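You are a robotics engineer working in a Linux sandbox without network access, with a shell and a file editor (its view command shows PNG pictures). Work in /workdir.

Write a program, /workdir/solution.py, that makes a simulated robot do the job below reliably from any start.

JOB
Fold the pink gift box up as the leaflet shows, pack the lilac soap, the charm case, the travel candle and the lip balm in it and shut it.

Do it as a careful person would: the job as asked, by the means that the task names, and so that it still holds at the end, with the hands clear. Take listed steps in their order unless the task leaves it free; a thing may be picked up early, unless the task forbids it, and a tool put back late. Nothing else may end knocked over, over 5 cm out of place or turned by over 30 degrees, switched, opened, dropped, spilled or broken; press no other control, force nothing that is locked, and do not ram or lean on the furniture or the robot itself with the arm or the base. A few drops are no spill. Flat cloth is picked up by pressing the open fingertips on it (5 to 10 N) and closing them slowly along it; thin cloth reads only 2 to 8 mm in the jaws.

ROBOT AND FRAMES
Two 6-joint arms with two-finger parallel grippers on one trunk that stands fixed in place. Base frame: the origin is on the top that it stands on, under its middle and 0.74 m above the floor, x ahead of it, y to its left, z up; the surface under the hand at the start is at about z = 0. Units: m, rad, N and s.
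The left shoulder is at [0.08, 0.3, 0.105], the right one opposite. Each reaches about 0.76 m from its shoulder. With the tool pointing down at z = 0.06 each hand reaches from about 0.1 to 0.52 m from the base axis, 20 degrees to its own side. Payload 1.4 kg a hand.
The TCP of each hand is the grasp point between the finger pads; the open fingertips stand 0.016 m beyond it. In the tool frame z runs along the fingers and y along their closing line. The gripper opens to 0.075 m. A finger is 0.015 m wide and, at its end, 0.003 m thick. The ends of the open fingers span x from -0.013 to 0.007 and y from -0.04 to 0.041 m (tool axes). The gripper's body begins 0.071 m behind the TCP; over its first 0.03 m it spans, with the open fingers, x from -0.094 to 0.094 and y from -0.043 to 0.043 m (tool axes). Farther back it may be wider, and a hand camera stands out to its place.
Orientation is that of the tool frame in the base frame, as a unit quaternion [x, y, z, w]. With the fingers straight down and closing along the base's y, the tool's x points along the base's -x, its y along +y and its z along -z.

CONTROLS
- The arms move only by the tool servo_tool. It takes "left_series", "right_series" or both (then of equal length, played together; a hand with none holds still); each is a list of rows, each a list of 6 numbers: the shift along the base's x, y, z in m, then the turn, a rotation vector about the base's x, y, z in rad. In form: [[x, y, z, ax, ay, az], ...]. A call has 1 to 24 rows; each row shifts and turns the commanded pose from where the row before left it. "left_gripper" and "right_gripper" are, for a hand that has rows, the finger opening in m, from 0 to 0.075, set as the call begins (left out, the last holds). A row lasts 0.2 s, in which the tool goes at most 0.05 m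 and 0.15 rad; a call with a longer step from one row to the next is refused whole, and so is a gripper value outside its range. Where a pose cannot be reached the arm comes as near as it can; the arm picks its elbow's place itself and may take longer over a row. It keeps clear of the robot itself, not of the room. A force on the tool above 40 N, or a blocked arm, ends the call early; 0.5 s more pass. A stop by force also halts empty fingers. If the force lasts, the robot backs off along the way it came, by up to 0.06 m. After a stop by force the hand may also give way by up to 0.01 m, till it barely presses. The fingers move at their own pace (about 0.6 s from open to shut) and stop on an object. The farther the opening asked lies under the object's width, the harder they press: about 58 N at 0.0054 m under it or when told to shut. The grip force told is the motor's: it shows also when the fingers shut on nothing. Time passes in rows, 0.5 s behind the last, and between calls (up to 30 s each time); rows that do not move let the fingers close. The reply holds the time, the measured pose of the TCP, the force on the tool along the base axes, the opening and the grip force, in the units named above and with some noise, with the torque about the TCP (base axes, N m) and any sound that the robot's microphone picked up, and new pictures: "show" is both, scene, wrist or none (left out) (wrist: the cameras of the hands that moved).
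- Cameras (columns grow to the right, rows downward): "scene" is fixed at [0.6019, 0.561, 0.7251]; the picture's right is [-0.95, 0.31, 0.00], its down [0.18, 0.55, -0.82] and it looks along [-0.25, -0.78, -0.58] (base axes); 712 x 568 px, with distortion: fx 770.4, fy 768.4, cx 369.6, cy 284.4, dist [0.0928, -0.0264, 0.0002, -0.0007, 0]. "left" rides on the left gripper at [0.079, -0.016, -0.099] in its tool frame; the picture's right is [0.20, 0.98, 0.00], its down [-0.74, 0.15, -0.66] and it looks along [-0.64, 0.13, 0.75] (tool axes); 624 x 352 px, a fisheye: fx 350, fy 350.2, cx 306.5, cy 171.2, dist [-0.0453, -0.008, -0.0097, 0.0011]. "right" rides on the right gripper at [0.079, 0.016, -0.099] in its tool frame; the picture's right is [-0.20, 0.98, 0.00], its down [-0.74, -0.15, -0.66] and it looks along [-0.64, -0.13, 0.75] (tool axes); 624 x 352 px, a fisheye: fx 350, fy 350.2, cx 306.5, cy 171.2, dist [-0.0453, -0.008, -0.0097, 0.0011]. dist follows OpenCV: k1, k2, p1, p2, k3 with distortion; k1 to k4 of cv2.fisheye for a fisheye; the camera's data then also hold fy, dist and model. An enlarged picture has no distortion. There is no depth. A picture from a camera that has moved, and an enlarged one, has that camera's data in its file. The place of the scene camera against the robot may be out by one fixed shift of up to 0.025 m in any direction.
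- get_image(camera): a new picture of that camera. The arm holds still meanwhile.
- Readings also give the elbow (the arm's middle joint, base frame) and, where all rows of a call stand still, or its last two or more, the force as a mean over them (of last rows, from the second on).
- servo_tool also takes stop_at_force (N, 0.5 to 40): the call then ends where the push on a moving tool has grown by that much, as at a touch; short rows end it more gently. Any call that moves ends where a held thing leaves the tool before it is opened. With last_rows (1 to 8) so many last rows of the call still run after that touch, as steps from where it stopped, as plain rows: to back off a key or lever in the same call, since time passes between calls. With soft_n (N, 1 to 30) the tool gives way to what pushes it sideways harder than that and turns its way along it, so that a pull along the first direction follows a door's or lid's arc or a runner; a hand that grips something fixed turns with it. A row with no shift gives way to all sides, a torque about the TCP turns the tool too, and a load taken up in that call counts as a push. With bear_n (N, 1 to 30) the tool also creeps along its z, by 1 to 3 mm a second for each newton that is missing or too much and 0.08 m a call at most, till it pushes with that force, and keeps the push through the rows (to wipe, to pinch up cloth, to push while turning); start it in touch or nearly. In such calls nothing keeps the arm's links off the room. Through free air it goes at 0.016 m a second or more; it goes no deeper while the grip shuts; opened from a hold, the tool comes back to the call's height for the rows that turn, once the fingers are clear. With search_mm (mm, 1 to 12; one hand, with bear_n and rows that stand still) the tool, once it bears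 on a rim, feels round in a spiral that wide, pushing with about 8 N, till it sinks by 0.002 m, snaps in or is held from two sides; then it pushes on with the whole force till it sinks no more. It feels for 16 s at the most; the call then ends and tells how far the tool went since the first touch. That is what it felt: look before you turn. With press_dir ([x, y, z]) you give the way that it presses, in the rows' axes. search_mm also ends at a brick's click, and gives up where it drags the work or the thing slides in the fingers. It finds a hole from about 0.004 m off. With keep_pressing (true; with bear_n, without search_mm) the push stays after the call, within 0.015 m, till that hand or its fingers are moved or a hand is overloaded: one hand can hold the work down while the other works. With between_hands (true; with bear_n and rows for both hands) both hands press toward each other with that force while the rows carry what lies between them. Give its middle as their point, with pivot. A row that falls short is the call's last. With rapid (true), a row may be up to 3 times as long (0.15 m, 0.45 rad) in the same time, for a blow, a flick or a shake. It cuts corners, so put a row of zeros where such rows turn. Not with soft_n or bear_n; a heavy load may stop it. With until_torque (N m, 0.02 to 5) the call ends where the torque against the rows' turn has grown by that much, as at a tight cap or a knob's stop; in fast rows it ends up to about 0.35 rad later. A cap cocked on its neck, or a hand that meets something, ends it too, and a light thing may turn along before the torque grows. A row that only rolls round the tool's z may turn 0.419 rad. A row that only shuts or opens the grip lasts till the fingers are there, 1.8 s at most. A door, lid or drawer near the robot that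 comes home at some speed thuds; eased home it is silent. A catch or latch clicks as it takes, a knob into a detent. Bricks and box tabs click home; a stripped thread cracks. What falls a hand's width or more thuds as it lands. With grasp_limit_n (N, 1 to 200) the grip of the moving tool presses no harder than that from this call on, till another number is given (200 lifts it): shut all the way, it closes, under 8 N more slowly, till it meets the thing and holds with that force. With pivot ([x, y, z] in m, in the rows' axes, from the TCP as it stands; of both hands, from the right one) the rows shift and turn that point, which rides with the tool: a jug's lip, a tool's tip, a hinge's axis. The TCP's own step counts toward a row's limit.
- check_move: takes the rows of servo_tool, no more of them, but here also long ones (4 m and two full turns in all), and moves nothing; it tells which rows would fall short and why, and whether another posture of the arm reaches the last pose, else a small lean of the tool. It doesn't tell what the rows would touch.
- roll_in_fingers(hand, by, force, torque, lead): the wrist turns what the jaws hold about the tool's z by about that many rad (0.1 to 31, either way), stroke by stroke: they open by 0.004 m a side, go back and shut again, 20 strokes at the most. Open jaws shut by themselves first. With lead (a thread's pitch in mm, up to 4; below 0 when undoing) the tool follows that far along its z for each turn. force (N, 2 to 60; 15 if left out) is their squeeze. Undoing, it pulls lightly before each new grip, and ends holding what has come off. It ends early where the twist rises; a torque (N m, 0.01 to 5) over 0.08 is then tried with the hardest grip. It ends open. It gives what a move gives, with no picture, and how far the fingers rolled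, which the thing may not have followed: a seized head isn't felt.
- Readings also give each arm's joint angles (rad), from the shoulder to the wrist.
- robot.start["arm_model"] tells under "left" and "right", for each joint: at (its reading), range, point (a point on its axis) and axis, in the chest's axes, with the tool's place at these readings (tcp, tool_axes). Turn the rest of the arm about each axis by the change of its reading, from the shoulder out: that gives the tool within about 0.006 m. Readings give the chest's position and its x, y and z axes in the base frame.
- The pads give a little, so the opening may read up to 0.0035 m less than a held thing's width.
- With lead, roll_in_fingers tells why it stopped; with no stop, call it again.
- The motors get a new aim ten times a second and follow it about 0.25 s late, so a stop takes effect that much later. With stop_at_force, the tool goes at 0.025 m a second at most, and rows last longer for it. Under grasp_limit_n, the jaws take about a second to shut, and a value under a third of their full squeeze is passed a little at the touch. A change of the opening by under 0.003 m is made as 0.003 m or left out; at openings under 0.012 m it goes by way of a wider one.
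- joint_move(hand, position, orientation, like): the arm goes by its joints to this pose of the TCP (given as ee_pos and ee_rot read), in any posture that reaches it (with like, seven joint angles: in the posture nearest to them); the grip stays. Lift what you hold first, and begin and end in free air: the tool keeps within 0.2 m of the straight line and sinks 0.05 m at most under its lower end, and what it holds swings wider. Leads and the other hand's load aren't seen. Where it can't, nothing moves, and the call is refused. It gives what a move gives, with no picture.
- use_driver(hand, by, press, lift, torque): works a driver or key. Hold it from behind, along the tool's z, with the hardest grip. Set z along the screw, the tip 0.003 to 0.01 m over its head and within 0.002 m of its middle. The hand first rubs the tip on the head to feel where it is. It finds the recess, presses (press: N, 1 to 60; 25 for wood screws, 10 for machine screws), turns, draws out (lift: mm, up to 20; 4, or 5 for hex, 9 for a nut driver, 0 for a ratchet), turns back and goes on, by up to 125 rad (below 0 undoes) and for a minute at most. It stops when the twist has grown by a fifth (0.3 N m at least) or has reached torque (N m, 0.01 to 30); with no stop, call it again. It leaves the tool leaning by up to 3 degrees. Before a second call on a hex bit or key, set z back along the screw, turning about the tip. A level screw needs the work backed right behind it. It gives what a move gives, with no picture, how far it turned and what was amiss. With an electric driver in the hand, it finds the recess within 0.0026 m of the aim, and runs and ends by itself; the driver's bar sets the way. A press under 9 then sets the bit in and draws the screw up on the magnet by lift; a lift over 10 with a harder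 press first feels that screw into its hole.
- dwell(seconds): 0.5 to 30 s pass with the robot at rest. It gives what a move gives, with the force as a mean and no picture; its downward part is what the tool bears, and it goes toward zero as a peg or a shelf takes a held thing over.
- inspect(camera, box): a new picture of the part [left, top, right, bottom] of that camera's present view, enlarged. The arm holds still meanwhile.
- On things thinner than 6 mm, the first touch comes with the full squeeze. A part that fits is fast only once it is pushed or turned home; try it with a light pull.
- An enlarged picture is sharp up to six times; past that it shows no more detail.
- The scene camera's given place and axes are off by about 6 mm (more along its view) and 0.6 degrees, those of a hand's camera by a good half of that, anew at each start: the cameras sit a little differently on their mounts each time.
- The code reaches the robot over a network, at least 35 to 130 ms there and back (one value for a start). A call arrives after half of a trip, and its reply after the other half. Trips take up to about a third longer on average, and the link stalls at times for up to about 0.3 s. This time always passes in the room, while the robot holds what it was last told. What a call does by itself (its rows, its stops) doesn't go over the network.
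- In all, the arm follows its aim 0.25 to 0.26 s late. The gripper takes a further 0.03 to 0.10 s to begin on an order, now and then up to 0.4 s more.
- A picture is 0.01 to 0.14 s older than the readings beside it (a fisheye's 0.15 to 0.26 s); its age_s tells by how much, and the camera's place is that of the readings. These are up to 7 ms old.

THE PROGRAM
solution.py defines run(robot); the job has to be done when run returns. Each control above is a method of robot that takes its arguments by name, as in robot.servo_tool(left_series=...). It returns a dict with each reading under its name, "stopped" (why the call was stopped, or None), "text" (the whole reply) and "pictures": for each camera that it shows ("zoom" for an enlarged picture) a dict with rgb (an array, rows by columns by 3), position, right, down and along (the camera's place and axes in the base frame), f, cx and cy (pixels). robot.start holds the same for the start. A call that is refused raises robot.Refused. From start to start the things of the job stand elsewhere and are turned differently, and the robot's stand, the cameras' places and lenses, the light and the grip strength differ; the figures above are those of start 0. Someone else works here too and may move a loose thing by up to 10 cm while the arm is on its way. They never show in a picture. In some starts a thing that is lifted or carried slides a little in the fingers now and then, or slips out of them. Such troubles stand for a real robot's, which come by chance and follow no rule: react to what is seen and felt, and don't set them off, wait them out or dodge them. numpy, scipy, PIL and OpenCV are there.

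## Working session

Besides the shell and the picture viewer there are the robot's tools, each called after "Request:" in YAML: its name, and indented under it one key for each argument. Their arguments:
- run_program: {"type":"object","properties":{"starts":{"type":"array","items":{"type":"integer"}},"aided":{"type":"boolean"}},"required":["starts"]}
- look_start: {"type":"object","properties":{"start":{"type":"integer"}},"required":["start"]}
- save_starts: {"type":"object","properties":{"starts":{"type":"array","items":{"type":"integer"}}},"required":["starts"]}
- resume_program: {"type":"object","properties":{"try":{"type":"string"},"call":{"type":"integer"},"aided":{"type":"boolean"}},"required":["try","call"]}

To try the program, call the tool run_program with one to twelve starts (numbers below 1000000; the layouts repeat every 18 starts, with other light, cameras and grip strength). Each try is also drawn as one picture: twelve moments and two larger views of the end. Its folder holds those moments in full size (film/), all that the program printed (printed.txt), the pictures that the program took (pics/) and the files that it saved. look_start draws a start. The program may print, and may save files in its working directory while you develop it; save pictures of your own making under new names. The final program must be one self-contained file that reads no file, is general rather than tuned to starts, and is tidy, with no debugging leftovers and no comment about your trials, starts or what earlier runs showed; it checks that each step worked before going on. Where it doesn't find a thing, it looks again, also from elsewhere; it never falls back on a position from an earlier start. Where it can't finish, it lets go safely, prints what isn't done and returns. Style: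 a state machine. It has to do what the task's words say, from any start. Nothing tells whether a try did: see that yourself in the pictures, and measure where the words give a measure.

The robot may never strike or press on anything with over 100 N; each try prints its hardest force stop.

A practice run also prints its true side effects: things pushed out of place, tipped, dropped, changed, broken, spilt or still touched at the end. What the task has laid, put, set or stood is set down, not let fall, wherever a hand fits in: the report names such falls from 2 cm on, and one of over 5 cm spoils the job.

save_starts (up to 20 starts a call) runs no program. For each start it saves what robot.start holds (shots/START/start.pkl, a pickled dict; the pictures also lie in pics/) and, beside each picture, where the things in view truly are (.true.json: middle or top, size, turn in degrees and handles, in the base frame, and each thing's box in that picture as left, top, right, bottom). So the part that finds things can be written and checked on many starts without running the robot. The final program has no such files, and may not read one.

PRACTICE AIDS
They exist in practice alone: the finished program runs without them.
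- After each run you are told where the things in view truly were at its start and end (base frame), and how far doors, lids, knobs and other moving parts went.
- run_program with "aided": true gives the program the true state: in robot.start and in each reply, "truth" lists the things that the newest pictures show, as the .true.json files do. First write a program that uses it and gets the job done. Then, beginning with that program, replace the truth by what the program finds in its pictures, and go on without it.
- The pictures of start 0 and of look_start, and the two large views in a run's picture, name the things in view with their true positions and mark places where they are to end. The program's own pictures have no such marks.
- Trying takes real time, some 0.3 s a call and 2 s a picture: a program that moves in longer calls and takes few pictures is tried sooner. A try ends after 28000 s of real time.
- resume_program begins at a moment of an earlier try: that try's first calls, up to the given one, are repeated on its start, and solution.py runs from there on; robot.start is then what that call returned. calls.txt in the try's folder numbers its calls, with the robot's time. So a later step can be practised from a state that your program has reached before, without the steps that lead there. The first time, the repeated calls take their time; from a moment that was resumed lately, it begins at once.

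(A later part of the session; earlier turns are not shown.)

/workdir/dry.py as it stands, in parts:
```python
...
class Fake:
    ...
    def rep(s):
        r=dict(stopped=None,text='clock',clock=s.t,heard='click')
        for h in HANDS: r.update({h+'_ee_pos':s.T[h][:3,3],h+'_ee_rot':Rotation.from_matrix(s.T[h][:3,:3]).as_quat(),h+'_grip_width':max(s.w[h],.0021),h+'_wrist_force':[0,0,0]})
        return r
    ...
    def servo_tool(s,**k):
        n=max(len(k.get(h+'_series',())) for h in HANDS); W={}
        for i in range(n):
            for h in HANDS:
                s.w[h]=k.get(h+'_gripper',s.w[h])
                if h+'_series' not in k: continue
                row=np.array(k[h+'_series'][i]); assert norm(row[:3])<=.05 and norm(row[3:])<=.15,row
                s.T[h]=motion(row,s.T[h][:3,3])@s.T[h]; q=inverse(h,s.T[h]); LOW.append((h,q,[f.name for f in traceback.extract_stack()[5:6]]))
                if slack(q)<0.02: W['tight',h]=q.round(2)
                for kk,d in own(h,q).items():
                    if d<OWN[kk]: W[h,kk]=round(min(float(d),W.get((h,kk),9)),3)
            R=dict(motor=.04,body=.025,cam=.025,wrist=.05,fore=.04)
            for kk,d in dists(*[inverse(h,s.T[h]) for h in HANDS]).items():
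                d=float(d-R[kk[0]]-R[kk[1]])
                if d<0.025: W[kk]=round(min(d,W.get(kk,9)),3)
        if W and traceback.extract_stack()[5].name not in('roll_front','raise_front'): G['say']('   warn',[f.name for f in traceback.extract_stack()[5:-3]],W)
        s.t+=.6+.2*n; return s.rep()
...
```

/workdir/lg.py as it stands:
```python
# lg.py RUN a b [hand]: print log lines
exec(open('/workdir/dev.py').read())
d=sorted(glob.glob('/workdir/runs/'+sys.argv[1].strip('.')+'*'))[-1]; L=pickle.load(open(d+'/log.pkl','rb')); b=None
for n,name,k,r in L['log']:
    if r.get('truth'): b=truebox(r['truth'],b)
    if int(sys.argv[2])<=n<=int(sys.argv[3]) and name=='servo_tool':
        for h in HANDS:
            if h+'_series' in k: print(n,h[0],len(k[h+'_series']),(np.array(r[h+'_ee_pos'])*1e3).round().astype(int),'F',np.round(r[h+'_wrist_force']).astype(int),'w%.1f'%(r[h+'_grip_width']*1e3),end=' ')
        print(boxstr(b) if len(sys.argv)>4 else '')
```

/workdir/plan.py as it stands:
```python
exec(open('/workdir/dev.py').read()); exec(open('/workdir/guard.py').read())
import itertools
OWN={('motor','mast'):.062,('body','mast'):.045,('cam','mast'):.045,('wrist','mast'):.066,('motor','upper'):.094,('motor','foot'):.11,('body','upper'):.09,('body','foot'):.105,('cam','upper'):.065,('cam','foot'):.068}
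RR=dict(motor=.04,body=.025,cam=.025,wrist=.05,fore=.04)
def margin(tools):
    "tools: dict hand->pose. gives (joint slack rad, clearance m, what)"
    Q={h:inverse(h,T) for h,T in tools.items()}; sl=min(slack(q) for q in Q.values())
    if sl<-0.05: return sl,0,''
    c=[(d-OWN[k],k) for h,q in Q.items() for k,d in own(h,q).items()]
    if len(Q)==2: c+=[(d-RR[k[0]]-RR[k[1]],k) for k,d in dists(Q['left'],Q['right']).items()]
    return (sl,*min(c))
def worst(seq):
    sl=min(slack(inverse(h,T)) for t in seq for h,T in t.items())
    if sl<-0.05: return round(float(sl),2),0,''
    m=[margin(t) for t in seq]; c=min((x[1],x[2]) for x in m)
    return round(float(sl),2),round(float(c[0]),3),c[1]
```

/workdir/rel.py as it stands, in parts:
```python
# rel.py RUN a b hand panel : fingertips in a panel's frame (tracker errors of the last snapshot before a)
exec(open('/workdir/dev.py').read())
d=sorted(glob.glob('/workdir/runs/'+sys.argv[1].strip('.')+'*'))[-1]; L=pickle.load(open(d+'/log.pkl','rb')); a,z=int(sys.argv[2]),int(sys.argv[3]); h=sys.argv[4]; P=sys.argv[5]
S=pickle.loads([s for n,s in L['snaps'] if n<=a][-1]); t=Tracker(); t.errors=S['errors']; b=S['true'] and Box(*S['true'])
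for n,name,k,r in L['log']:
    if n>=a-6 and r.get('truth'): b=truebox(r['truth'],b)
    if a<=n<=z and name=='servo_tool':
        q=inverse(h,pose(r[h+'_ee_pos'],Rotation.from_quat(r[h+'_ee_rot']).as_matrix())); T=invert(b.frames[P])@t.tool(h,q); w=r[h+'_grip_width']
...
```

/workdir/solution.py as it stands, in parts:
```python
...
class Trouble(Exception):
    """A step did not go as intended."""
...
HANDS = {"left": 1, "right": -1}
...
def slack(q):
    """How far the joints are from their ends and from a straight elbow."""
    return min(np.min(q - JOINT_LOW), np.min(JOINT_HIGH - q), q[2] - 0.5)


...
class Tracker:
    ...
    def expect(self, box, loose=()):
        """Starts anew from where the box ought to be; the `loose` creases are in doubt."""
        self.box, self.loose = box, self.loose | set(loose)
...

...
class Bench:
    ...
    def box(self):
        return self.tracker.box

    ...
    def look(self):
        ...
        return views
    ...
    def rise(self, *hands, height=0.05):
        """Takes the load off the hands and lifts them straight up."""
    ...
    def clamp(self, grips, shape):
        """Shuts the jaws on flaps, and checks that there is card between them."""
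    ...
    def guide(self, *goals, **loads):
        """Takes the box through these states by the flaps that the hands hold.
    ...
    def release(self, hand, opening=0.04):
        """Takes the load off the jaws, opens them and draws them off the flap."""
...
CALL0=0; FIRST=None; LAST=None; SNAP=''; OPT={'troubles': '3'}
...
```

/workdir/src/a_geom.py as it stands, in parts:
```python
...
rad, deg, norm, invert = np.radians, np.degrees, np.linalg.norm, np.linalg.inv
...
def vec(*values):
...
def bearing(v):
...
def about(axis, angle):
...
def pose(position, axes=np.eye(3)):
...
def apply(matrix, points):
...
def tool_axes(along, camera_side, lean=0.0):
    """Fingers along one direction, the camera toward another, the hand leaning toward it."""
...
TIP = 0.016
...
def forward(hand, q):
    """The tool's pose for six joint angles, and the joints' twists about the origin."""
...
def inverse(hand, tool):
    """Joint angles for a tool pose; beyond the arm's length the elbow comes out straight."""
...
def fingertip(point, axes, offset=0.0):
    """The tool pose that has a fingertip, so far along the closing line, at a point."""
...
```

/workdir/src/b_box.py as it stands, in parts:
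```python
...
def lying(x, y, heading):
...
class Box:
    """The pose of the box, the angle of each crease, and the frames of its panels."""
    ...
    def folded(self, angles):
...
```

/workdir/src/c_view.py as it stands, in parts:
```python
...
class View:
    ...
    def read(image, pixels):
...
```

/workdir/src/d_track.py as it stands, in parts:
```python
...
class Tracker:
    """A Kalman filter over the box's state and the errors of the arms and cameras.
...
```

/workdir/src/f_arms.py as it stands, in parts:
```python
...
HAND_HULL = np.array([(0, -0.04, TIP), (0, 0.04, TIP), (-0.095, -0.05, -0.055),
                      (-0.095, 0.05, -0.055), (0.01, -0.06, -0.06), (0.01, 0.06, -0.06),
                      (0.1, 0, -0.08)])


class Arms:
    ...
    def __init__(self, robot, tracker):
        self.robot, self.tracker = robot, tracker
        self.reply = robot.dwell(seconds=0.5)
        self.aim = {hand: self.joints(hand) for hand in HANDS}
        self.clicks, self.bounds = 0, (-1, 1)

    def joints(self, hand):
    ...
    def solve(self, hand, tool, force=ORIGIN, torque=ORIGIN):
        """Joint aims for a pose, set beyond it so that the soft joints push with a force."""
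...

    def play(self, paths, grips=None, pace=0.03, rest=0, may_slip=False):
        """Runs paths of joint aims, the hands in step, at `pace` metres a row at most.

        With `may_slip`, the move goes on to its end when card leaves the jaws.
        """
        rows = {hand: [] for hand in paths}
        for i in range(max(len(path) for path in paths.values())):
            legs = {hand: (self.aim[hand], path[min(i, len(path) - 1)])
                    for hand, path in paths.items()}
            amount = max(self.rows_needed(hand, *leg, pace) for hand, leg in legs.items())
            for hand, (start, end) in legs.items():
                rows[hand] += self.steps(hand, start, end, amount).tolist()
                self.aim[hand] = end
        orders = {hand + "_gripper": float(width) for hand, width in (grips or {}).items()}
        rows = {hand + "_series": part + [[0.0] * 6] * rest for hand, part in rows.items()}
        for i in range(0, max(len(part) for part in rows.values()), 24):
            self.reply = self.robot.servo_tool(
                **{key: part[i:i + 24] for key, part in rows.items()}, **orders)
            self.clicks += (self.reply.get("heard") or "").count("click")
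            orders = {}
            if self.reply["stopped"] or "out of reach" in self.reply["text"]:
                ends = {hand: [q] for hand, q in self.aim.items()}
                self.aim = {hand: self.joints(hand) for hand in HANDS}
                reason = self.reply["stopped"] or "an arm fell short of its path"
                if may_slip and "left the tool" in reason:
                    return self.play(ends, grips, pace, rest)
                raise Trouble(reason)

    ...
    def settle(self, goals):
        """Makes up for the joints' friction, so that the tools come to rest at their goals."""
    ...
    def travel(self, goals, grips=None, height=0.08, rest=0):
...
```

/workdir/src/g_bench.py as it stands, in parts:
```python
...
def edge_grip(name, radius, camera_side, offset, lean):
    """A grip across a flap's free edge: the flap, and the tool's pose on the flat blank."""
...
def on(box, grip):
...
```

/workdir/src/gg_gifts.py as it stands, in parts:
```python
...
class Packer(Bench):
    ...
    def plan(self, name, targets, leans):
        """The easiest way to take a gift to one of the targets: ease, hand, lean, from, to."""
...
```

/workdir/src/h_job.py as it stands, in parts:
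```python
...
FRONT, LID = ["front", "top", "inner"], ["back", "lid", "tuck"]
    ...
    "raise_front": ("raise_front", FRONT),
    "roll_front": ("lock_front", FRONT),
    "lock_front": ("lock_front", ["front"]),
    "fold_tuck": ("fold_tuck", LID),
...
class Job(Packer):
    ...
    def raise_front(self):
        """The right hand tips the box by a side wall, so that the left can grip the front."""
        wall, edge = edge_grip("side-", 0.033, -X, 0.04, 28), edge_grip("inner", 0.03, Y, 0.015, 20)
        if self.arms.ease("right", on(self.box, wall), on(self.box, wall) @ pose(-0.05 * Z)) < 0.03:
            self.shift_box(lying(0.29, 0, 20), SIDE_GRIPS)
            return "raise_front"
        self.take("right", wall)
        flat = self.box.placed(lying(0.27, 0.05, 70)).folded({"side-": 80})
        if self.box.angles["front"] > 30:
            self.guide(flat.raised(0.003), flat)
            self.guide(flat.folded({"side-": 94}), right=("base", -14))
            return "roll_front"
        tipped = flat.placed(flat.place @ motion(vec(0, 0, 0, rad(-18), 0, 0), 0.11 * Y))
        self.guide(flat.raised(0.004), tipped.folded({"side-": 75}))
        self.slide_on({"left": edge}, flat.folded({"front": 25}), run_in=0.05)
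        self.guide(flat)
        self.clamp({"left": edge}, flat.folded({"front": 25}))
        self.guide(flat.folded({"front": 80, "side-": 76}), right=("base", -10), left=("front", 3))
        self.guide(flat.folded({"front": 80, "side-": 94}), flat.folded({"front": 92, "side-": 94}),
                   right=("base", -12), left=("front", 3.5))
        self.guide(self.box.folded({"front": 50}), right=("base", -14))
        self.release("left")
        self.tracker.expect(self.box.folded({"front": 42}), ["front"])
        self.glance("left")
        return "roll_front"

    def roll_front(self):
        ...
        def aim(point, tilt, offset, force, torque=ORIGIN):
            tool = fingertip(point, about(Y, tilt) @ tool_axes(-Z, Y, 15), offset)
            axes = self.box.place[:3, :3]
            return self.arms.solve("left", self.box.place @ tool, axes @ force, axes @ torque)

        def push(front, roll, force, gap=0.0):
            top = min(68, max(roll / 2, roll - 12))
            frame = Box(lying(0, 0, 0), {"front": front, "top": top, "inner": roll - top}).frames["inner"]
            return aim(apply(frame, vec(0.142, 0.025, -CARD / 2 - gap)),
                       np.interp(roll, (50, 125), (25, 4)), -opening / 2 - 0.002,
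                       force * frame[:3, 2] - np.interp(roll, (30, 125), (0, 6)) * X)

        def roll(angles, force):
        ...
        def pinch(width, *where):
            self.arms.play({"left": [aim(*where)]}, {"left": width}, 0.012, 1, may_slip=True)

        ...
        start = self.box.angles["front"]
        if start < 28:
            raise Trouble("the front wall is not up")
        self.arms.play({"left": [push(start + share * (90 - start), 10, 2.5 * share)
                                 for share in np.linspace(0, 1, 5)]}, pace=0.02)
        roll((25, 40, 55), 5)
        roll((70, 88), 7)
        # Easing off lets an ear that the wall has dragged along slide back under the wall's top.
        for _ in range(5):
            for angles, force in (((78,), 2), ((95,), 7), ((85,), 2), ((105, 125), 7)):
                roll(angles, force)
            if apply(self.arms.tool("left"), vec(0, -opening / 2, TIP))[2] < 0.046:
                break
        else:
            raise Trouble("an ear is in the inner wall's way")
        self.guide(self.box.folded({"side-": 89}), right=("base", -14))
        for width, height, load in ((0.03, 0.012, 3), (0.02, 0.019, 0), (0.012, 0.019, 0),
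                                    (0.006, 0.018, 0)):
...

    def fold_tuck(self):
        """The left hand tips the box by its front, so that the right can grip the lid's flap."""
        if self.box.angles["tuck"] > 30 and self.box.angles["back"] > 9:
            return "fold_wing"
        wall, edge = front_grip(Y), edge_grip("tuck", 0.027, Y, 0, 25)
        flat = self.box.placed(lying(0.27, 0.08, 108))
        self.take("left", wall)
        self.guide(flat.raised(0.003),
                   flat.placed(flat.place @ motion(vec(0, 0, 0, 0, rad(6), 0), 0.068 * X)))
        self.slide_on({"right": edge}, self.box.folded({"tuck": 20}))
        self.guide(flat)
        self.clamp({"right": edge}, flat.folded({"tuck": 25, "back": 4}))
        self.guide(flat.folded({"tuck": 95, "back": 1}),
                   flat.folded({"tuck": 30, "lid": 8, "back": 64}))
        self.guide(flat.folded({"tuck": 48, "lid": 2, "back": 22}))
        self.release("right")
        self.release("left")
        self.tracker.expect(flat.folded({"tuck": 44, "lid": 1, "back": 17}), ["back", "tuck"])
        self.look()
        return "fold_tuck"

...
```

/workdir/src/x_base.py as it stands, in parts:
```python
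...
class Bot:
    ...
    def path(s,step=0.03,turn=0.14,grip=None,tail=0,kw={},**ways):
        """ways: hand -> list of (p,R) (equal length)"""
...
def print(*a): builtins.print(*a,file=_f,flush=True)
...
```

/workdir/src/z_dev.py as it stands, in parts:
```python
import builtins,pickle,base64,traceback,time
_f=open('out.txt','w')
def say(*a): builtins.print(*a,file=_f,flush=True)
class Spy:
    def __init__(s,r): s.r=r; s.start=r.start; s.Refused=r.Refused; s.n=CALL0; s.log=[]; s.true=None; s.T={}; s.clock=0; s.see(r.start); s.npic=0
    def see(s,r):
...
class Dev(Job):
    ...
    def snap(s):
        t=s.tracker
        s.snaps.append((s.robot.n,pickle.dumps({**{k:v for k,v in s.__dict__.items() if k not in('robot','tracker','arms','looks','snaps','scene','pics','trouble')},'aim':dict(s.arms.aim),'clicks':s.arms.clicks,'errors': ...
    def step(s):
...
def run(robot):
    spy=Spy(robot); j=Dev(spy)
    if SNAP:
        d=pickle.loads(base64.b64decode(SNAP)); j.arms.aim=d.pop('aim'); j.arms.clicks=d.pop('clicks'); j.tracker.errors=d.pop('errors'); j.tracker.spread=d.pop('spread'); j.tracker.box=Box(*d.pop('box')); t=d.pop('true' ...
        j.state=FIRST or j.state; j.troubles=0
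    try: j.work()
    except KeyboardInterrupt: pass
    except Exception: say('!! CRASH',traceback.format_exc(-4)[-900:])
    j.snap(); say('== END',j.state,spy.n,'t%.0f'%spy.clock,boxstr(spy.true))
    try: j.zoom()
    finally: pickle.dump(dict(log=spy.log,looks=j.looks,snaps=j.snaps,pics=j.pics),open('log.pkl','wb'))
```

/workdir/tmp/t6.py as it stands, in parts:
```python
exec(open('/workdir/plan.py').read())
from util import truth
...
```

View /workdir/tmp/a.png

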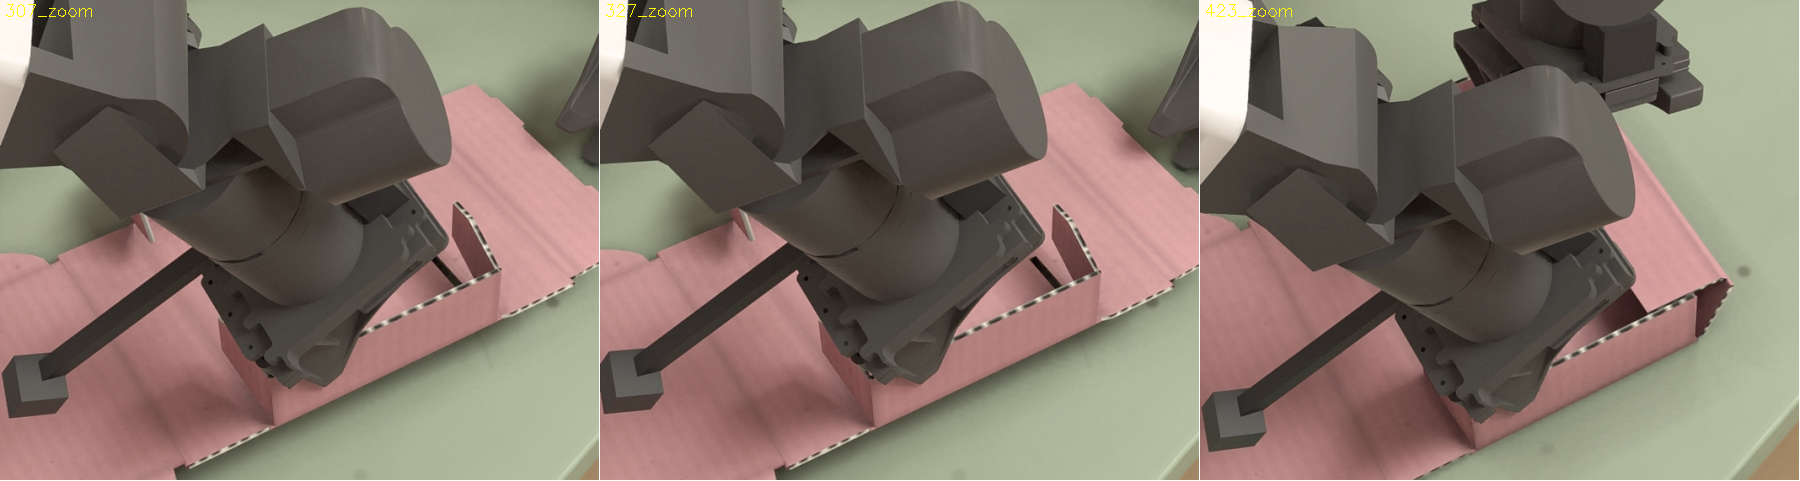

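```bash
cd /workdir && cat > tmp/p1.py <<'EOF'
exec(open('/workdir/plan.py').read())
def L(place,v,lean,tilt=0,u=0.0634,off=0): return place@fingertip(vec(u,v,0.015),about(Y,tilt)@tool_axes(-Z,Y,lean),off)
P=lying(0.265,0.05,70)
wall=edge_grip("side-",0.033,-X,0.04,28)
for v,lean in ((.025,15),(.04,15),(.04,22),(.05,22),(.05,28)):
    print(v,lean,[worst([{'left':L(P,v,lean,t,u),'right':on(Box(P,{'side-':94}),wall)}]) for t,u in ((0,.05),(-8,.055),(-12,.055),(25,.06))])
res=[]
for place in (P,lying(0.27,0.03,85),lying(0.27,0.06,100)):
  for v in (-.045,-.06,-.075):
    for cam in range(0,360,30):
      for tv in (0,12,24,36):
        for tu in (0,12,24,36):
          R=place@fingertip(vec(.061,v,.045),tool_axes(vec(np.tan(rad(tu)),np.tan(rad(tv)),-1),about(Z,cam)@X))
          m=worst([{'left':L(place,.045,22),'right':T} for T in (R,pose(.02*Z)@R)])
          if m[0]>0.15 and m[1]>0.015:
            q=inverse('right',R); tq=np.r_[-25*Z,np.cross(apply(R,TIP*Z),-25*Z)]@forward('right',q)[1]
            res.append((round(norm(tq[3:]),1),round(bearing(place[:,0])),v,cam,tv,tu,m,q.round(1).tolist(),tq.round(1).tolist()))
for h in (70,85,100):
  for r in sorted([r for r in res if r[1]==h],key=lambda r:r[0])[:9]: print(*r)
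print(inverse('right',on(Box(P,{'side-':94}),wall)).round(1))
EOF
python3 tmp/p1.py
```

```text
0.025 15 [(0.82, -0.018, ('body', 'body')), (0.75, -0.02, ('body', 'body')), (0.71, -0.02, ('body', 'body')), (0.71, 0.029, ('body', 'body'))]
0.04 15 [(0.82, -0.006, ('body', 'body')), (0.75, -0.008, ('body', 'body')), (0.71, -0.008, ('body', 'body')), (0.65, 0.034, ('body', 'body'))]
0.04 22 [(0.71, 0.003, ('body', 'body')), (0.77, 0.001, ('body', 'body')), (0.8, 0.001, ('body', 'body')), (0.53, 0.042, ('body', 'body'))]
0.05 22 [(0.68, 0.013, ('body', 'body')), (0.74, 0.011, ('body', 'body')), (0.78, 0.011, ('body', 'body')), (0.5, 0.048, ('body', 'body'))]
0.05 28 [(0.59, 0.023, ('body', 'body')), (0.65, 0.021, ('body', 'body')), (0.69, 0.021, ('body', 'body')), (0.4, 0.053, ('cam', 'upper'))]
1.9 70 -0.075 150 12 24 (0.46, 0.02, ('body', 'body')) [0.8, 0.7, 1.1, 1.0, 0.4, 0.2] [0.0, 11.5, 7.0, 0.7, -1.7, -0.4]
2.0 70 -0.075 180 24 24 (0.26, 0.03, ('body', 'body')) [0.7, 0.9, 0.9, 1.2, 0.5, -0.3] [0.0, 11.4, 6.4, 0.1, -2.0, -0.4]
2.3 70 -0.075 120 12 24 (0.5, 0.017, ('body', 'cam')) [0.7, 0.7, 1.2, 1.0, 0.4, 0.6] [0.0, 11.4, 7.1, 0.8, -2.1, -0.5]
2.4 70 -0.06 60 12 12 (0.3, 0.016, ('body', 'cam')) [0.7, 0.7, 1.2, 1.2, 0.3, 1.6] [0.0, 11.2, 6.9, 0.6, -2.3, -0.1]
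2.4 70 -0.075 60 12 12 (0.27, 0.022, ('body', 'cam')) [0.7, 0.8, 1.1, 1.2, 0.3, 1.6] [0.0, 11.4, 6.8, 0.5, -2.3, -0.1]
2.5 70 -0.06 150 24 24 (0.31, 0.022, ('body', 'body')) [0.7, 0.8, 1.0, 1.1, 0.5, 0.1] [0.0, 11.2, 6.3, -0.0, -2.4, -0.6]
2.5 70 -0.075 150 24 24 (0.25, 0.037, ('body', 'body')) [0.7, 0.9, 0.9, 1.2, 0.5, 0.1] [0.0, 11.3, 6.2, -0.1, -2.4, -0.6]
2.5 70 -0.075 180 24 36 (0.67, 0.029, ('body', 'body')) [0.7, 0.6, 1.4, 0.8, 0.6, -0.3] [0.0, 11.4, 7.5, 1.2, -2.2, -0.4]
2.6 70 -0.06 210 36 36 (0.57, 0.019, ('body', 'body')) [0.7, 0.7, 1.3, 0.9, 0.8, -0.8] [0.0, 11.2, 7.1, 0.9, -2.5, -0.3]
1.8 85 -0.075 150 12 24 (0.25, 0.02, ('body', 'body')) [0.8, 0.9, 0.9, 1.2, 0.4, -0.1] [0.0, 11.4, 6.4, 0.1, -1.7, -0.4]
2.2 85 -0.075 120 12 24 (0.28, 0.017, ('body', 'cam')) [0.7, 0.9, 0.9, 1.2, 0.4, 0.3] [0.0, 11.3, 6.3, 0.0, -2.2, -0.5]
2.3 85 -0.075 30 12 12 (0.18, 0.02, ('body', 'body')) [0.7, 0.8, 1.1, 1.3, 0.3, 1.9] [0.0, 11.3, 6.7, 0.4, -2.3, 0.1]
2.4 85 -0.075 180 24 36 (0.39, 0.029, ('body', 'body')) [0.7, 0.8, 1.1, 1.1, 0.7, -0.6] [0.0, 11.3, 6.6, 0.3, -2.3, -0.4]
2.5 85 -0.075 150 12 36 (0.64, 0.02, ('body', 'body')) [0.7, 0.7, 1.3, 0.8, 0.5, -0.0] [0.0, 11.3, 7.3, 1.0, -2.2, -0.5]
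2.6 85 -0.06 210 36 36 (0.16, 0.019, ('body', 'body')) [0.7, 0.9, 1.0, 1.3, 0.8, -1.2] [0.0, 11.1, 6.1, -0.2, -2.6, -0.3]
2.8 85 -0.06 150 24 36 (0.43, 0.02, ('body', 'body')) [0.7, 0.8, 1.1, 1.0, 0.7, -0.1] [0.0, 11.0, 6.3, 0.0, -2.7, -0.7]
2.8 85 -0.075 120 12 36 (0.66, 0.025, ('body', 'cam')) [0.7, 0.7, 1.3, 0.8, 0.6, 0.4] [0.0, 11.2, 7.1, 0.9, -2.6, -0.7]
2.8 85 -0.075 150 24 36 (0.36, 0.035, ('body', 'body')) [0.7, 0.8, 1.0, 1.1, 0.7, -0.1] [0.0, 11.2, 6.3, -0.0, -2.7, -0.7]
2.4 100 -0.075 150 12 36 (0.17, 0.02, ('body', 'body')) [0.8, 0.9, 0.8, 1.1, 0.6, -0.2] [0.0, 12.1, 6.7, 0.4, -2.3, -0.5]
2.8 100 -0.075 120 12 36 (0.17, 0.025, ('body', 'cam')) [0.8, 1.0, 0.8, 1.1, 0.6, 0.2] [0.0, 12.0, 6.5, 0.3, -2.7, -0.7]
3.0 100 -0.075 30 12 24 (0.22, 0.023, ('body', 'body')) [0.8, 0.9, 0.9, 1.2, 0.5, 1.7] [0.0, 12.0, 6.8, 0.5, -3.0, -0.0]
3.4 100 -0.075 60 12 36 (0.44, 0.016, ('body', 'cam')) [0.7, 0.9, 1.0, 1.0, 0.6, 1.0] [0.0, 11.8, 6.7, 0.5, -3.3, -0.5]
3.6 100 -0.075 30 0 36 (0.43, 0.017, ('body', 'body')) [0.8, 0.6, 1.5, 0.6, 0.5, 1.6] [0.0, 11.9, 8.0, 2.0, -3.0, -0.4]
3.6 100 -0.075 30 12 36 (0.45, 0.027, ('body', 'body')) [0.7, 0.8, 1.2, 0.9, 0.6, 1.6] [0.0, 11.8, 7.2, 1.0, -3.5, -0.2]
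3.7 100 -0.045 60 24 36 (0.22, 0.02, ('body', 'cam')) [0.8, 1.0, 0.9, 1.2, 0.7, 1.0] [0.0, 11.3, 5.8, -0.5, -3.7, -0.4]
3.8 100 -0.06 30 24 36 (0.28, 0.025, ('body', 'body')) [0.7, 0.9, 1.1, 1.2, 0.7, 1.6] [0.0, 11.5, 6.3, 0.0, -3.8, 0.0]
3.8 100 -0.075 30 24 36 (0.2, 0.038, ('body', 'body')) [0.7, 1.0, 0.9, 1.3, 0.7, 1.6] [0.0, 11.7, 6.2, -0.1, -3.8, 0.0]
[ 0.8  0.3  1.9  0.5  0.1 -0.4]
```

```bash
cd /workdir && cat > tmp/p1.py <<'EOF'
exec(open('/workdir/plan.py').read())
def L(place,v,lean,tilt=0,u=0.0634,off=0,z=.015): return place@fingertip(vec(u,v,z),about(Y,tilt)@tool_axes(-Z,Y,lean),off)
wall=edge_grip("side-",0.033,-X,0.04,28); edge=edge_grip("inner", 0.03, Y, 0.015, 20)
for x,y,h in ((.265,.05,70),(.265,.02,70),(.255,.0,70),(.25,.02,70),(.255,0.0,62),(.255,-.02,75)):
    P=lying(x,y,h); B=Box(P,{'side-':94}); W=on(B,wall)
    print(x,y,h,'front',worst([{'left':on(B.folded({'front':a}),edge)@pose(-d*Z),'right':W} for a,d in ((30,.05),(30,0),(60,0),(92,0))]),'roll',worst([{'left':L(P,.045,20,t,u,o,z),'right':W} for t,u,o,z in ((0,.05,0,.015),(-8,.055,0,.015),(25,.15,-.02,.03))]))
    for cam,tv,tu in ((170,14,14),(150,14,14)):
        R=P@fingertip(vec(.059,-.072,.045),tool_axes(vec(np.tan(rad(tu)),np.tan(rad(tv)),-1),about(Z,cam)@X))
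        print('    ',cam,worst([{'left':L(P,.045,20),'right':T} for T in (R,pose(.02*Z)@R)]))
EOF
python3 tmp/p1.py
```

```text
0.265 0.05 70 front (0.41, 0.003, ('body', 'body')) roll (0.68, 0.003, ('body', 'body'))
     170 (-0.15, 0, '')
     150 (-0.14, 0, '')
0.265 0.02 70 front (0.46, 0.003, ('body', 'body')) roll (0.67, 0.003, ('body', 'body'))
     170 (0.15, 0.013, ('body', 'body'))
     150 (0.15, 0.019, ('body', 'body'))
0.255 0.0 70 front (0.46, 0.003, ('body', 'body')) roll (0.63, 0.003, ('body', 'body'))
     170 (0.24, 0.013, ('body', 'body'))
     150 (0.24, 0.019, ('body', 'body'))
0.25 0.02 70 front (0.46, 0.003, ('body', 'body')) roll (0.62, 0.003, ('body', 'body'))
     170 (0.22, 0.013, ('body', 'body'))
     150 (0.22, 0.019, ('body', 'body'))
0.255 0.0 62 front (0.45, 0.003, ('body', 'body')) roll (0.78, 0.003, ('body', 'body'))
     170 (0.33, 0.013, ('body', 'body'))
     150 (0.33, 0.019, ('body', 'body'))
0.255 -0.02 75 front (0.47, 0.003, ('body', 'body')) roll (0.55, 0.003, ('body', 'body'))
     170 (0.22, 0.013, ('body', 'body'))
     150 (0.22, 0.019, ('body', 'body'))
```

```bash
cd /workdir && cat > mkdev <<'EOF'
#!/usr/bin/env python3
"""mkdev [last=STATE] [from=RUN:STATE[:k],...] [first=STATE] [extra=file]"""
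import sys,glob,pickle,base64,py_compile,zlib
o=dict(a.split('=') for a in sys.argv[1:]); snaps=[]
for spec in filter(None,o.get('from','').split(',')):
    r,st,*k=spec.split(':')
    for d in sorted(glob.glob(f'/workdir/runs/{r}' + ('' if '_start' in r else '*'))):
        L=pickle.load(open(d+'/log.pkl','rb')); c=[(n,b) for n,b in L['snaps'] if pickle.loads(b)['state']==st]; i=int(k[0]) if k else 0
        if len(c)<=i or not c: continue
        n,b=c[i]; e=[e[3] for e in L['log'] if e[0]<=n and 'clock' in e[3]][-1]
        snaps.append((e['clock'],n,base64.b64encode(zlib.compress(b)).decode())); print('resume',d.split('/')[-1],'call',n,'clock',e['clock'])
s=''.join(open(f).read() for f in sorted(glob.glob('/workdir/src/[a-h]*_*.py'))+['/workdir/src/y_truth.py'])
s+=f"FIRST={o.get('first')!r}; LAST={o.get('last')!r}; SNAP={snaps!r}; OPT={o!r}\n"+open('/workdir/src/z_dev.py').read()
if 'extra' in o: s+=open(o['extra']).read()
open('/workdir/solution.py','w').write(s); py_compile.compile('/workdir/solution.py',doraise=True)
EOF
python3 - <<'EOF'
p='/workdir/src/z_dev.py'; s=open(p).read()
s=s.replace("import builtins,","import zlib,builtins,").replace("s.n=CALL0;","s.n=0;")
s=s.replace("        d=pickle.loads(base64.b64decode(SNAP));","        _,n,b=min(SNAP,key=lambda x:abs(x[0]+0.6-spy.clock)); spy.n+=n; spy.log=[(spy.n,*spy.log[0][1:])]; say('resumed',n,spy.clock)\n        d=pickle.loads(zlib.decompress(base64.b64decode(b))); j.arms.bounds=d.pop('bounds',(-1,1));")
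s=s.replace("'clicks':s.arms.clicks,","'clicks':s.arms.clicks,'bounds':s.arms.bounds,")
open(p,'w').write(s)

p='/workdir/src/f_arms.py'; s=open(p).read()
s=s.replace('''    def play(self, paths, grips=None, pace=0.03, rest=0, may_slip=False):''','''    def play(self, paths, grips=None, pace=0.03, rest=0, may_slip=False, squeeze=FULL_SQUEEZE):''')
s=s.replace('''        rows = {hand + "_series": part +''','''        if any(self.squeeze[hand] != squeeze for hand in grips or ()):
            orders["grasp_limit_n"] = squeeze
            self.squeeze.update(dict.fromkeys(paths, squeeze))
        rows = {hand + "_series": part +''')
s=s.replace("        self.clicks, self.bounds = 0, (-1, 1)\n","        self.squeeze = dict.fromkeys(HANDS, FULL_SQUEEZE)\n        self.clicks, self.bounds = 0, (-1, 1)\n")
s=s.replace("                      (0.1, 0, -0.08)])\n","                      (0.1, 0, -0.08)])\nFULL_SQUEEZE = 200\n")
s=s.replace("return self.play(ends, grips, pace, rest)","return self.play(ends, grips, pace, rest, may_slip, squeeze)")
open(p,'w').write(s)

p='/workdir/src/h_job.py'; s=open(p).read()
s=s.replace('edge_grip("inner", 0.03, Y, 0.015, 20)','edge_grip("inner", 0.03, Y, 0.025, 20)')
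s=s.replace('lying(0.27, 0.05, 70)).folded({"side-": 80})','lying(0.265, 0, 66)).folded({"side-": 80})')
s=s.replace('''flat.folded({"front": 25}), run_in=0.05)
        self.guide(flat)
        self.clamp({"left": edge}, flat.folded({"front": 25}))''','''flat.folded({"front": 30}), run_in=0.05, sink=0.003)
        self.guide(flat)
        self.clamp({"left": edge}, flat.folded({"front": 30}))''')
s=s.replace("tool_axes(-Z, Y, 15), offset)","tool_axes(-Z, Y, 20), offset)").replace("vec(0.142, 0.025,","vec(0.142, 0.045,")
s=s.replace('{"left": width}, 0.012, 1, may_slip=True)','{"left": width}, 0.012, 2, True, 12)')
i=s.index("        for _ in range(5):\n            for angles, force"); j=s.index("    def fold_tuck")
s=s[:i]+'''        for count in range(6):
            for angles, force in (((78,), 2), ((95,), 7), ((85,), 2), ((105, 125), 7)):
                roll(angles, force)
            if count > 1 and apply(self.arms.tool("left"), vec(0, -opening / 2, TIP))[2] < 0.043:
                break
        else:
            raise Trouble("an ear is in the inner wall's way")
        for width, height, tilt, load in ((0.03, 0.012, 0, 3), (0.02, 0.015, -6, 2),
                                          (0, 0.018, -6, 0)):
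            pinch(width, vec(0.0682, 0.045, height), tilt, max(width, 0.01) / 2, vec(-3, 0, -load))
        if not 0.006 < self.arms.width("left") < 0.016:
            raise Trouble("the inner wall does not come down")
        pinch(0, vec(0.0634, 0.045, 0.018), 0, 0, vec(-1, 0, -2))
        return "lock_front"

    def lock_front(self):
        """While the left hand pinches the wall, the right presses on it until the tabs click."""
        tool = self.box.place @ fingertip(vec(0.059, -0.072, 0.045),
                                          tool_axes(vec(0.25, 0.25, -1), about(Z, 160) @ X))
        self.release("right", 0.018)
        self.arms.travel({"right": pose(0.018 * Z) @ tool}, {"right": 0}, 0.045)
        self.arms.settle({"right": pose(0.012 * Z) @ tool})
        way = 0.12 * self.box.place[:3, 0] - Z
        for force in (3, 12, 20, 26, 30):
            self.arms.play({"right": [self.arms.solve("right", tool, force * way)]}, pace=0.012, rest=1)
            if self.arms.clicks >= 2 and force > 20:
                break
        self.arms.play({"right": [self.arms.solve("right", tool)]})
        self.rise("right")
        self.release("left", 0.03)
        self.tracker.expect(self.box.folded({"front": 89, "top": 90, "inner": 90, "side+": 89, "side-": 89,
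                                             "front ear+": 90, "front ear-": 90}), ["front"])
        self.look()
        return "fold_tuck" if self.box.angles["front"] > 78 else "raise_front"

'''+s[j:]
s=s.replace('''    "roll_front": ("lock_front", FRONT),
    "lock_front": ("lock_front", ["front"]),''','''    "roll_front": ("raise_front", FRONT),
    "lock_front": ("raise_front", FRONT),''')
open(p,'w').write(s)
s=open('/workdir/dry.py').read()
s=s.replace("if W and traceback.extract_stack()[5].name not in('roll_front','raise_front'):","if W and (len(sys.argv)<4 or traceback.extract_stack()[5].name not in('roll_front','raise_front','lock_front')):")
s=s.replace("                if slack(q)<0.02","                if apply(s.T[h],HAND_HULL[2:])[:,2].min()<0.016: W['low',h]=round(float(min(W.get(('low',h),9),apply(s.T[h],HAND_HULL[2:])[:,2].min())),3)\n                if slack(q)<0.02")
s=s.replace("max(s.w[h],.0021)","max(s.w[h],.008)")
open('/workdir/dry.py','w').write(s)
EOF
./mkdev && python3 dry.py 0 | grep -v "^==" | cut -c1-200
```

```text
   warn ['lift_sides', 'slide_on', 'travel'] {('low', 'left'): -0.024, ('low', 'right'): -0.024}
   warn ['lift_sides', 'slide_on'] {('low', 'left'): -0.024, ('low', 'right'): -0.024}
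   warn ['lift_sides', 'clamp'] {('low', 'left'): -0.015, ('low', 'right'): -0.015}
   warn ['lift_sides', 'guide'] {('low', 'left'): -0.009, ('low', 'right'): -0.009}
   warn ['lift_sides', 'release'] {('low', 'left'): 0.014}
   warn ['lift_sides', 'release', 'grip'] {('low', 'left'): 0.014}
   warn ['lift_sides', 'release'] {('low', 'right'): 0.014}
   warn ['lift_sides', 'release', 'grip'] {('low', 'right'): 0.014}
   warn ['raise_front', 'slide_on', 'travel'] {('low', 'left'): 0.013}
   warn ['raise_front', 'slide_on'] {('low', 'left'): 0.012}
   warn ['raise_front', 'clamp'] {('low', 'left'): 0.016}
   warn ['roll_front', 'pinch'] {('body', 'body'): 0.017}
   warn ['roll_front', 'pinch'] {('body', 'body'): 0.012}
   warn ['roll_front', 'pinch'] {('body', 'body'): 0.019}
   warn ['roll_front', 'pinch'] {('body', 'body'): 0.024}
   warn ['lock_front', 'travel'] {('body', 'body'): 0.02}
   warn ['lock_front', 'settle'] {('body', 'body'): 0.021}
   warn ['lock_front'] {('body', 'body'): 0.019}
   warn ['lock_front'] {('body', 'body'): 0.021}
   warn ['lock_front'] {('body', 'body'): 0.018}
   warn ['lock_front', 'rise'] {('body', 'body'): 0.018}
   warn ['fold_tuck', 'slide_on'] {('low', 'right'): 0.013}
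   warn ['fold_tuck', 'clamp'] {('low', 'right'): -0.002}
   warn ['fold_tuck', 'guide'] {('low', 'right'): 0.01}
   warn ['fold_wing', 'slide_on', 'travel'] {('low', 'right'): -0.005}
   warn ['fold_wing', 'slide_on'] {('low', 'right'): -0.005}
   warn ['fold_wing', 'clamp'] {('low', 'right'): 0.001}
   warn ['fold_wing', 'guide'] {('low', 'right'): 0.014}
   warn ['fold_wing', 'slide_on', 'travel'] {('low', 'left'): -0.005}
   warn ['fold_wing', 'slide_on'] {('low', 'left'): -0.005}
   warn ['fold_wing', 'clamp'] {('low', 'left'): 0.001}
   warn ['fold_wing', 'guide'] {('low', 'left'): 0.014}
   warn ['raise_lid'] {('low', 'right'): -0.01}
   warn ['raise_lid'] {('low', 'right'): -0.012}
   warn ['tuck_in'] {('low', 'right'): 0.01}
   warn ['tuck_in'] {('low', 'right'): 0.013}
   warn ['tuck_in'] {('low', 'right'): 0.015}
   warn ['tuck_in'] {('low', 'right'): 0.011}
   warn ['tuck_in', 'release'] {('low', 'right'): 0.011}
   warn ['tuck_in', 'release', 'grip'] {('low', 'right'): 0.011}
```

```bash
cd /workdir && ls runs | tail -28 | tr '\n' ' '; python3 - <<'EOF'
exec(open('/workdir/dev.py').read())
for d in sorted(glob.glob('runs/0[456]*')):
    if not os.path.exists(d+'/log.pkl'): continue
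    try: L=pickle.load(open(d+'/log.pkl','rb'))
    except Exception as e: print(d,e); continue
    if not isinstance(L,dict) or 'snaps' not in L: continue
    best={}
    for n,name,k,x in L['log']:
        if name!='servo_tool': continue
        c=[s for m,s in L['snaps'] if m<n]
        if not c: continue
        S=pickle.loads(c[-1]); t=Tracker(); t.errors=S['errors']
        if S.get('state') in('lift_sides',): continue
        for h in HANDS:
            T=t.tool(h,inverse(h,pose(x[h+'_ee_pos'],Rotation.from_quat(x[h+'_ee_rot']).as_matrix()))); z=apply(T,HAND_HULL[2:])[:,2]
            key=(S.get('state'),h[0],int(z.argmin())+2)
            if z.min()<0.009 and z.min()<best.get(key,(9,))[0]: best[key]=(z.min(),n,round(x[h+'_grip_width']*1e3),round(x[h+'_wrist_force'][2]),bool(x['stopped']))
    for k,v in best.items(): print(d[5:],k,round(v[0]*1e3),*v[1:])
EOF
```

```text
041_start15 042_start15 043_start15 044_start15 045_start15 046_start15 047_start15 048_start15 049_start15 050_start15 051_start15 052_start15 053_start15 054_start15 055_start15 056_start15 057_start15 058_start15 059_start15 060_start15 061_start0 061_start10 061_start12 061_start16 062_start0 062_start12 062_start16 062_start5 048_start15 ('fold_tuck', 'r', 4) 2 170 2 1 False
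048_start15 ('fold_wings', 'l', 5) -1 184 44 1 True
049_start15 ('fold_tuck', 'r', 4) 0 166 2 1 False
049_start15 ('fold_wings', 'l', 5) -7 184 43 9 False
050_start15 ('fold_tuck', 'r', 4) 0 168 2 1 False
051_start15 ('fold_tuck', 'r', 4) -1 168 2 1 False
052_start15 ('fold_tuck', 'r', 4) 2 166 2 2 False
052_start15 ('fold_wings', 'l', 5) -5 184 43 5 False
053_start15 ('fold_tuck', 'r', 4) 0 168 2 0 False
053_start15 ('fold_wing', 'r', 4) -14 212 44 4 False
054_start15 ('fold_wing', 'r', 4) -15 212 0 -1 False
056_start15 ('fold_wing', 'l', 5) -13 200 43 6 False
060_start15 ('raise_lid', 'r', 4) -13 312 0 0 False
060_start15 ('tuck_in', 'r', 4) 9 332 0 1 False
062_start0 ('raise_front', 'l', 5) 1 224 2 1 False
062_start0 ('recover', 'l', 5) 2 206 44 0 False
062_start12 ('raise_front', 'l', 5) 4 202 2 0 False
062_start16 ('raise_front', 'l', 5) -2 305 2 -1 False
062_start16 ('recover', 'l', 5) 1 288 44 0 False
```

```bash
cd /workdir && python3 lg.py 053 160 170 b | sed 's/fr=.*be-8[0-9]//' ; python3 rel.py 053 164 167 right tuck; grep -n "def fold_tuck" -A16 runs/053_start15/solution.py
```

```text
160 l 3 [284  96  35] F [-1  1  2] w8.7 (266,43,2) h71 
161 l 6 [254 130  36] F [ 2 -2  2] w8.7 (274,74,9) h107 nose-6 roll+0 
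163 r 17 [ 366 -211   53] F [ 0 -1  1] w44.1 (274,74,9) h107 nose-6 roll+0 
164 r 1 [ 362 -209   52] F [2 0 0] w44.1 (274,74,9) h107 nose-6 roll+0 
165 r 1 [ 365 -209   51] F [ 2 -1  0] w44.1 (274,74,9) h107 nose-6 roll+0 
166 r 2 [ 353 -175   45] F [ 2 -2 -1] w44.1 (274,74,9) h107 nose-6 roll+0 
167 l 1 [254 128  35] F [-1  2  2] w8.4 (274,74,4) h107 nose-2 roll+0 
168 r 3 [ 354 -168   32] F [ 1 -2  0] w2.1 (274,76,3) h107 nose-2 roll+0 li=4 tu=22 be+83 be-84
169 l 16 [252 130  35] F [-2  2  3] w8.4 169 r 16 [319 -65 171] F [ 0 -4 -2] w2.1 (272,76,4) h107 nose-2 roll+0 ba=43 li=14 tu=53 be+83 be-84
170 l 3 [251 130  35] F [-1  1  4] w8.4 170 r 3 [ 339 -121  121] F [2 0 2] w2.1 (272,76,3) h107 nose-1 roll+0 ba=26 li=5 tu=56 be+83 be-84
164 [-276, -3, 22] [-291, -2, -19] z [ 0.86 -0.41 -0.3 ] F [-1 -1  0] 
165 [-277, -6, 22] [-291, -6, -20] z [ 0.86 -0.42 -0.3 ] F [-2 -1 -1] 
166 [-240, -5, 19] [-255, -5, -22] z [ 0.86 -0.41 -0.3 ] F [-3 -2 -1] 
167 [-240, -3, 35] [-255, -3, -7] z [ 0.85 -0.42 -0.32] F [-1 -1 -1] 
896:    def fold_tuck(self):
897-        self.release("right", 0.018)
898-        self.look("right")
899-        self.take_from_above("left", FRONT_GRIP)
900-        flat = self.box.placed(lying(0.27, 0.08, 108))
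901-        tipped = flat.placed(flat.place @ motion(vec(0, 0, 0, 0, rad(6), 0), 0.068 * X))
902-        self.guide(flat.raised(0.003), tipped)
903-        self.glance("right")
904-        self.note()
905-        self.take({"right": TUCK_GRIP}, self.box.folded({"tuck": 20}))
906-        self.guide(flat)
907-        self.clamp({"right": TUCK_GRIP}, flat.folded({"tuck": 25, "back": 4}))
908-        self.note()
909-        self.guide(self.box.folded({"tuck": 95, "back": 1}), self.box.folded({"tuck": 48, "lid": 8, "back": 54}))
910-        self.note()
911-        self.guide(self.box.folded({"tuck": 52, "lid": 4, "back": 30}))
912-        self.note()
```

```bash
cd /workdir && sed -i 's/vec(0, 0, 0, rad(-18), 0, 0)/vec(0, 0, 0, rad(-24), 0, 0)/; s/run_in=0.05, sink=0.003)/run_in=0.05)/' src/h_job.py && sed -i "s/.min()<0.016:/.min()<-0.013 and traceback.extract_stack()[5].name!='lift_sides':/" dry.py && ./mkdev && python3 dry.py 0 | grep -v "^==" | grep -v -E "roll_f|lock_f" | cut -c1-200; ./mkdev from=062:raise_front troubles=0
```

```text
resume 062_start0 call 193 clock 348.9
resume 062_start12 call 191 clock 345.5
resume 062_start16 call 255 clock 465.5
```

Request:
resume_program:
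  try: "062_start12"
  call: 191
  aided: true

```text
start 12: the program ran to its end; ended at 410 s after 51 calls; force stops 0; side effects: pamper box front is still touched; pamper box roll is still touched; pamper box inner is still touched; pamper box left side is still touched; picture: runs/063_start12/film.png
truly, at the start (base frame, m): pink gift box middle [0.247, 0.28, 0.002], turned 116.0 degrees; lilac soap middle [0.115, 0.023, 0.013], turned -32.0 degrees; pink gift box inside top [0.245, 0.279, 0.003], turned 116.0 degrees; charm case middle [0.334, 0.114, 0.015], turned 118.0 degrees; travel candle middle [0.37, 0.557, 0.014], turned -149.0 degrees; lip balm middle [0.104, 0.553, 0.012], turned -48.0 degrees; pink gift box inner wall middle [0.37, 0.341, 0.002], turned to 0.0 degrees (shut 90.0, open 0.0); pink gift box wall top middle [0.348, 0.33, 0.002], turned to -0.0 degrees (shut 90.0, open 0.0); pink gift box front wall middle [0.326, 0.319, 0.002], turned to -0.0 degrees (shut 90.0, open 0.0); pink gift box left front ear middle [0.378, 0.219, 0.002], turned to -0.0 degrees (shut 90.0, open 0.0); pink gift box left side middle [0.297, 0.179, 0.002], turned to 0.0 degrees (shut 90.0, open 0.0); pink gift box right front ear middle [0.278, 0.421, 0.002], turned to -0.0 degrees (shut 90.0, open 0.0); pink gift box right side middle [0.197, 0.381, 0.002], turned to 0.0 degrees (shut 90.0, open 0.0); pink gift box back wall middle [0.168, 0.241, 0.002], turned to -0.0 degrees (shut 90.0, open 0.0); pink gift box left back ear middle [0.219, 0.14, 0.002], turned to 0.0 degrees (shut 90.0, open 0.0); pink gift box right back ear middle [0.118, 0.342, 0.002], turned to 0.0 degrees (shut 90.0, open 0.0)
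truly, at the end (base frame, m): pink gift box middle [0.265, 0.001, 0.001], turned 158.0 degrees; lilac soap middle [0.239, 0.553, 0.013], turned -134.0 degrees; pink gift box inside top [0.264, -0.001, 0.003], turned 158.0 degrees; charm case middle [0.241, 0.662, 0.015], turned -137.0 degrees; travel candle middle [0.37, 0.557, 0.014], turned -149.0 degrees; lip balm middle [0.104, 0.553, 0.012], turned -48.0 degrees; pink gift box left back ear middle [0.302, -0.084, 0.022], turned to 86.7 degrees (shut 90.0, open 0.0); pink gift box left side middle [0.349, -0.033, 0.023], turned to 92.2 degrees (shut 90.0, open 0.0); pink gift box right front ear middle [0.225, 0.081, 0.026], turned to 98.7 degrees (shut 90.0, open 0.0); pink gift box inner wall middle [0.28, 0.037, 0.048], turned to 28.6 degrees (shut 90.0, open 0.0); pink gift box wall top middle [0.289, 0.059, 0.046], turned to 59.4 degrees (shut 90.0, open 0.0); pink gift box front wall middle [0.29, 0.062, 0.023], turned to 91.2 degrees (shut 90.0, open 0.0); pink gift box right side middle [0.178, 0.037, 0.023], turned to 83.3 degrees (shut 90.0, open 0.0); pink gift box left front ear middle [0.346, 0.028, 0.022], turned to 105.2 degrees (shut 90.0, open 0.0); pink gift box back wall middle [0.232, -0.081, 0.002], turned to 0.2 degrees (shut 90.0, open 0.0); pink gift box right back ear middle [0.176, -0.033, 0.026], turned to 85.9 degrees (shut 90.0, open 0.0)
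truly, parts that move: pink gift box inner wall turns from 90 (shut) to 0 (open) degrees: 0 at the start, 0 to 35.1 on the way, 28.6 at the end; pink gift box wall top turns from 90 (shut) to 0 (open) degrees: -0 at the start, -0 to 65.5 on the way, 59.4 at the end; pink gift box front wall turns from 90 (shut) to 0 (open) degrees: -0 at the start, -0.3 to 91.4 on the way, 91.2 at the end; pink gift box left front ear turns from 90 (shut) to 0 (open) degrees: -0 at the start, -1.3 to 161.2 on the way, 105.2 at the end; pink gift box left side turns from 90 (shut) to 0 (open) degrees: 0 at the start, 0 to 135.8 on the way, 92.2 at the end; pink gift box right front ear turns from 90 (shut) to 0 (open) degrees: -0 at the start, -1.3 to 133.9 on the way, 98.7 at the end; pink gift box right side turns from 90 (shut) to 0 (open) degrees: 0 at the start, 0 to 136.3 on the way, 83.3 at the end; pink gift box back wall turns from 90 (shut) to 0 (open) degrees: -0 at the start, -0.9 to 1.6 on the way, 0.2 at the end
```

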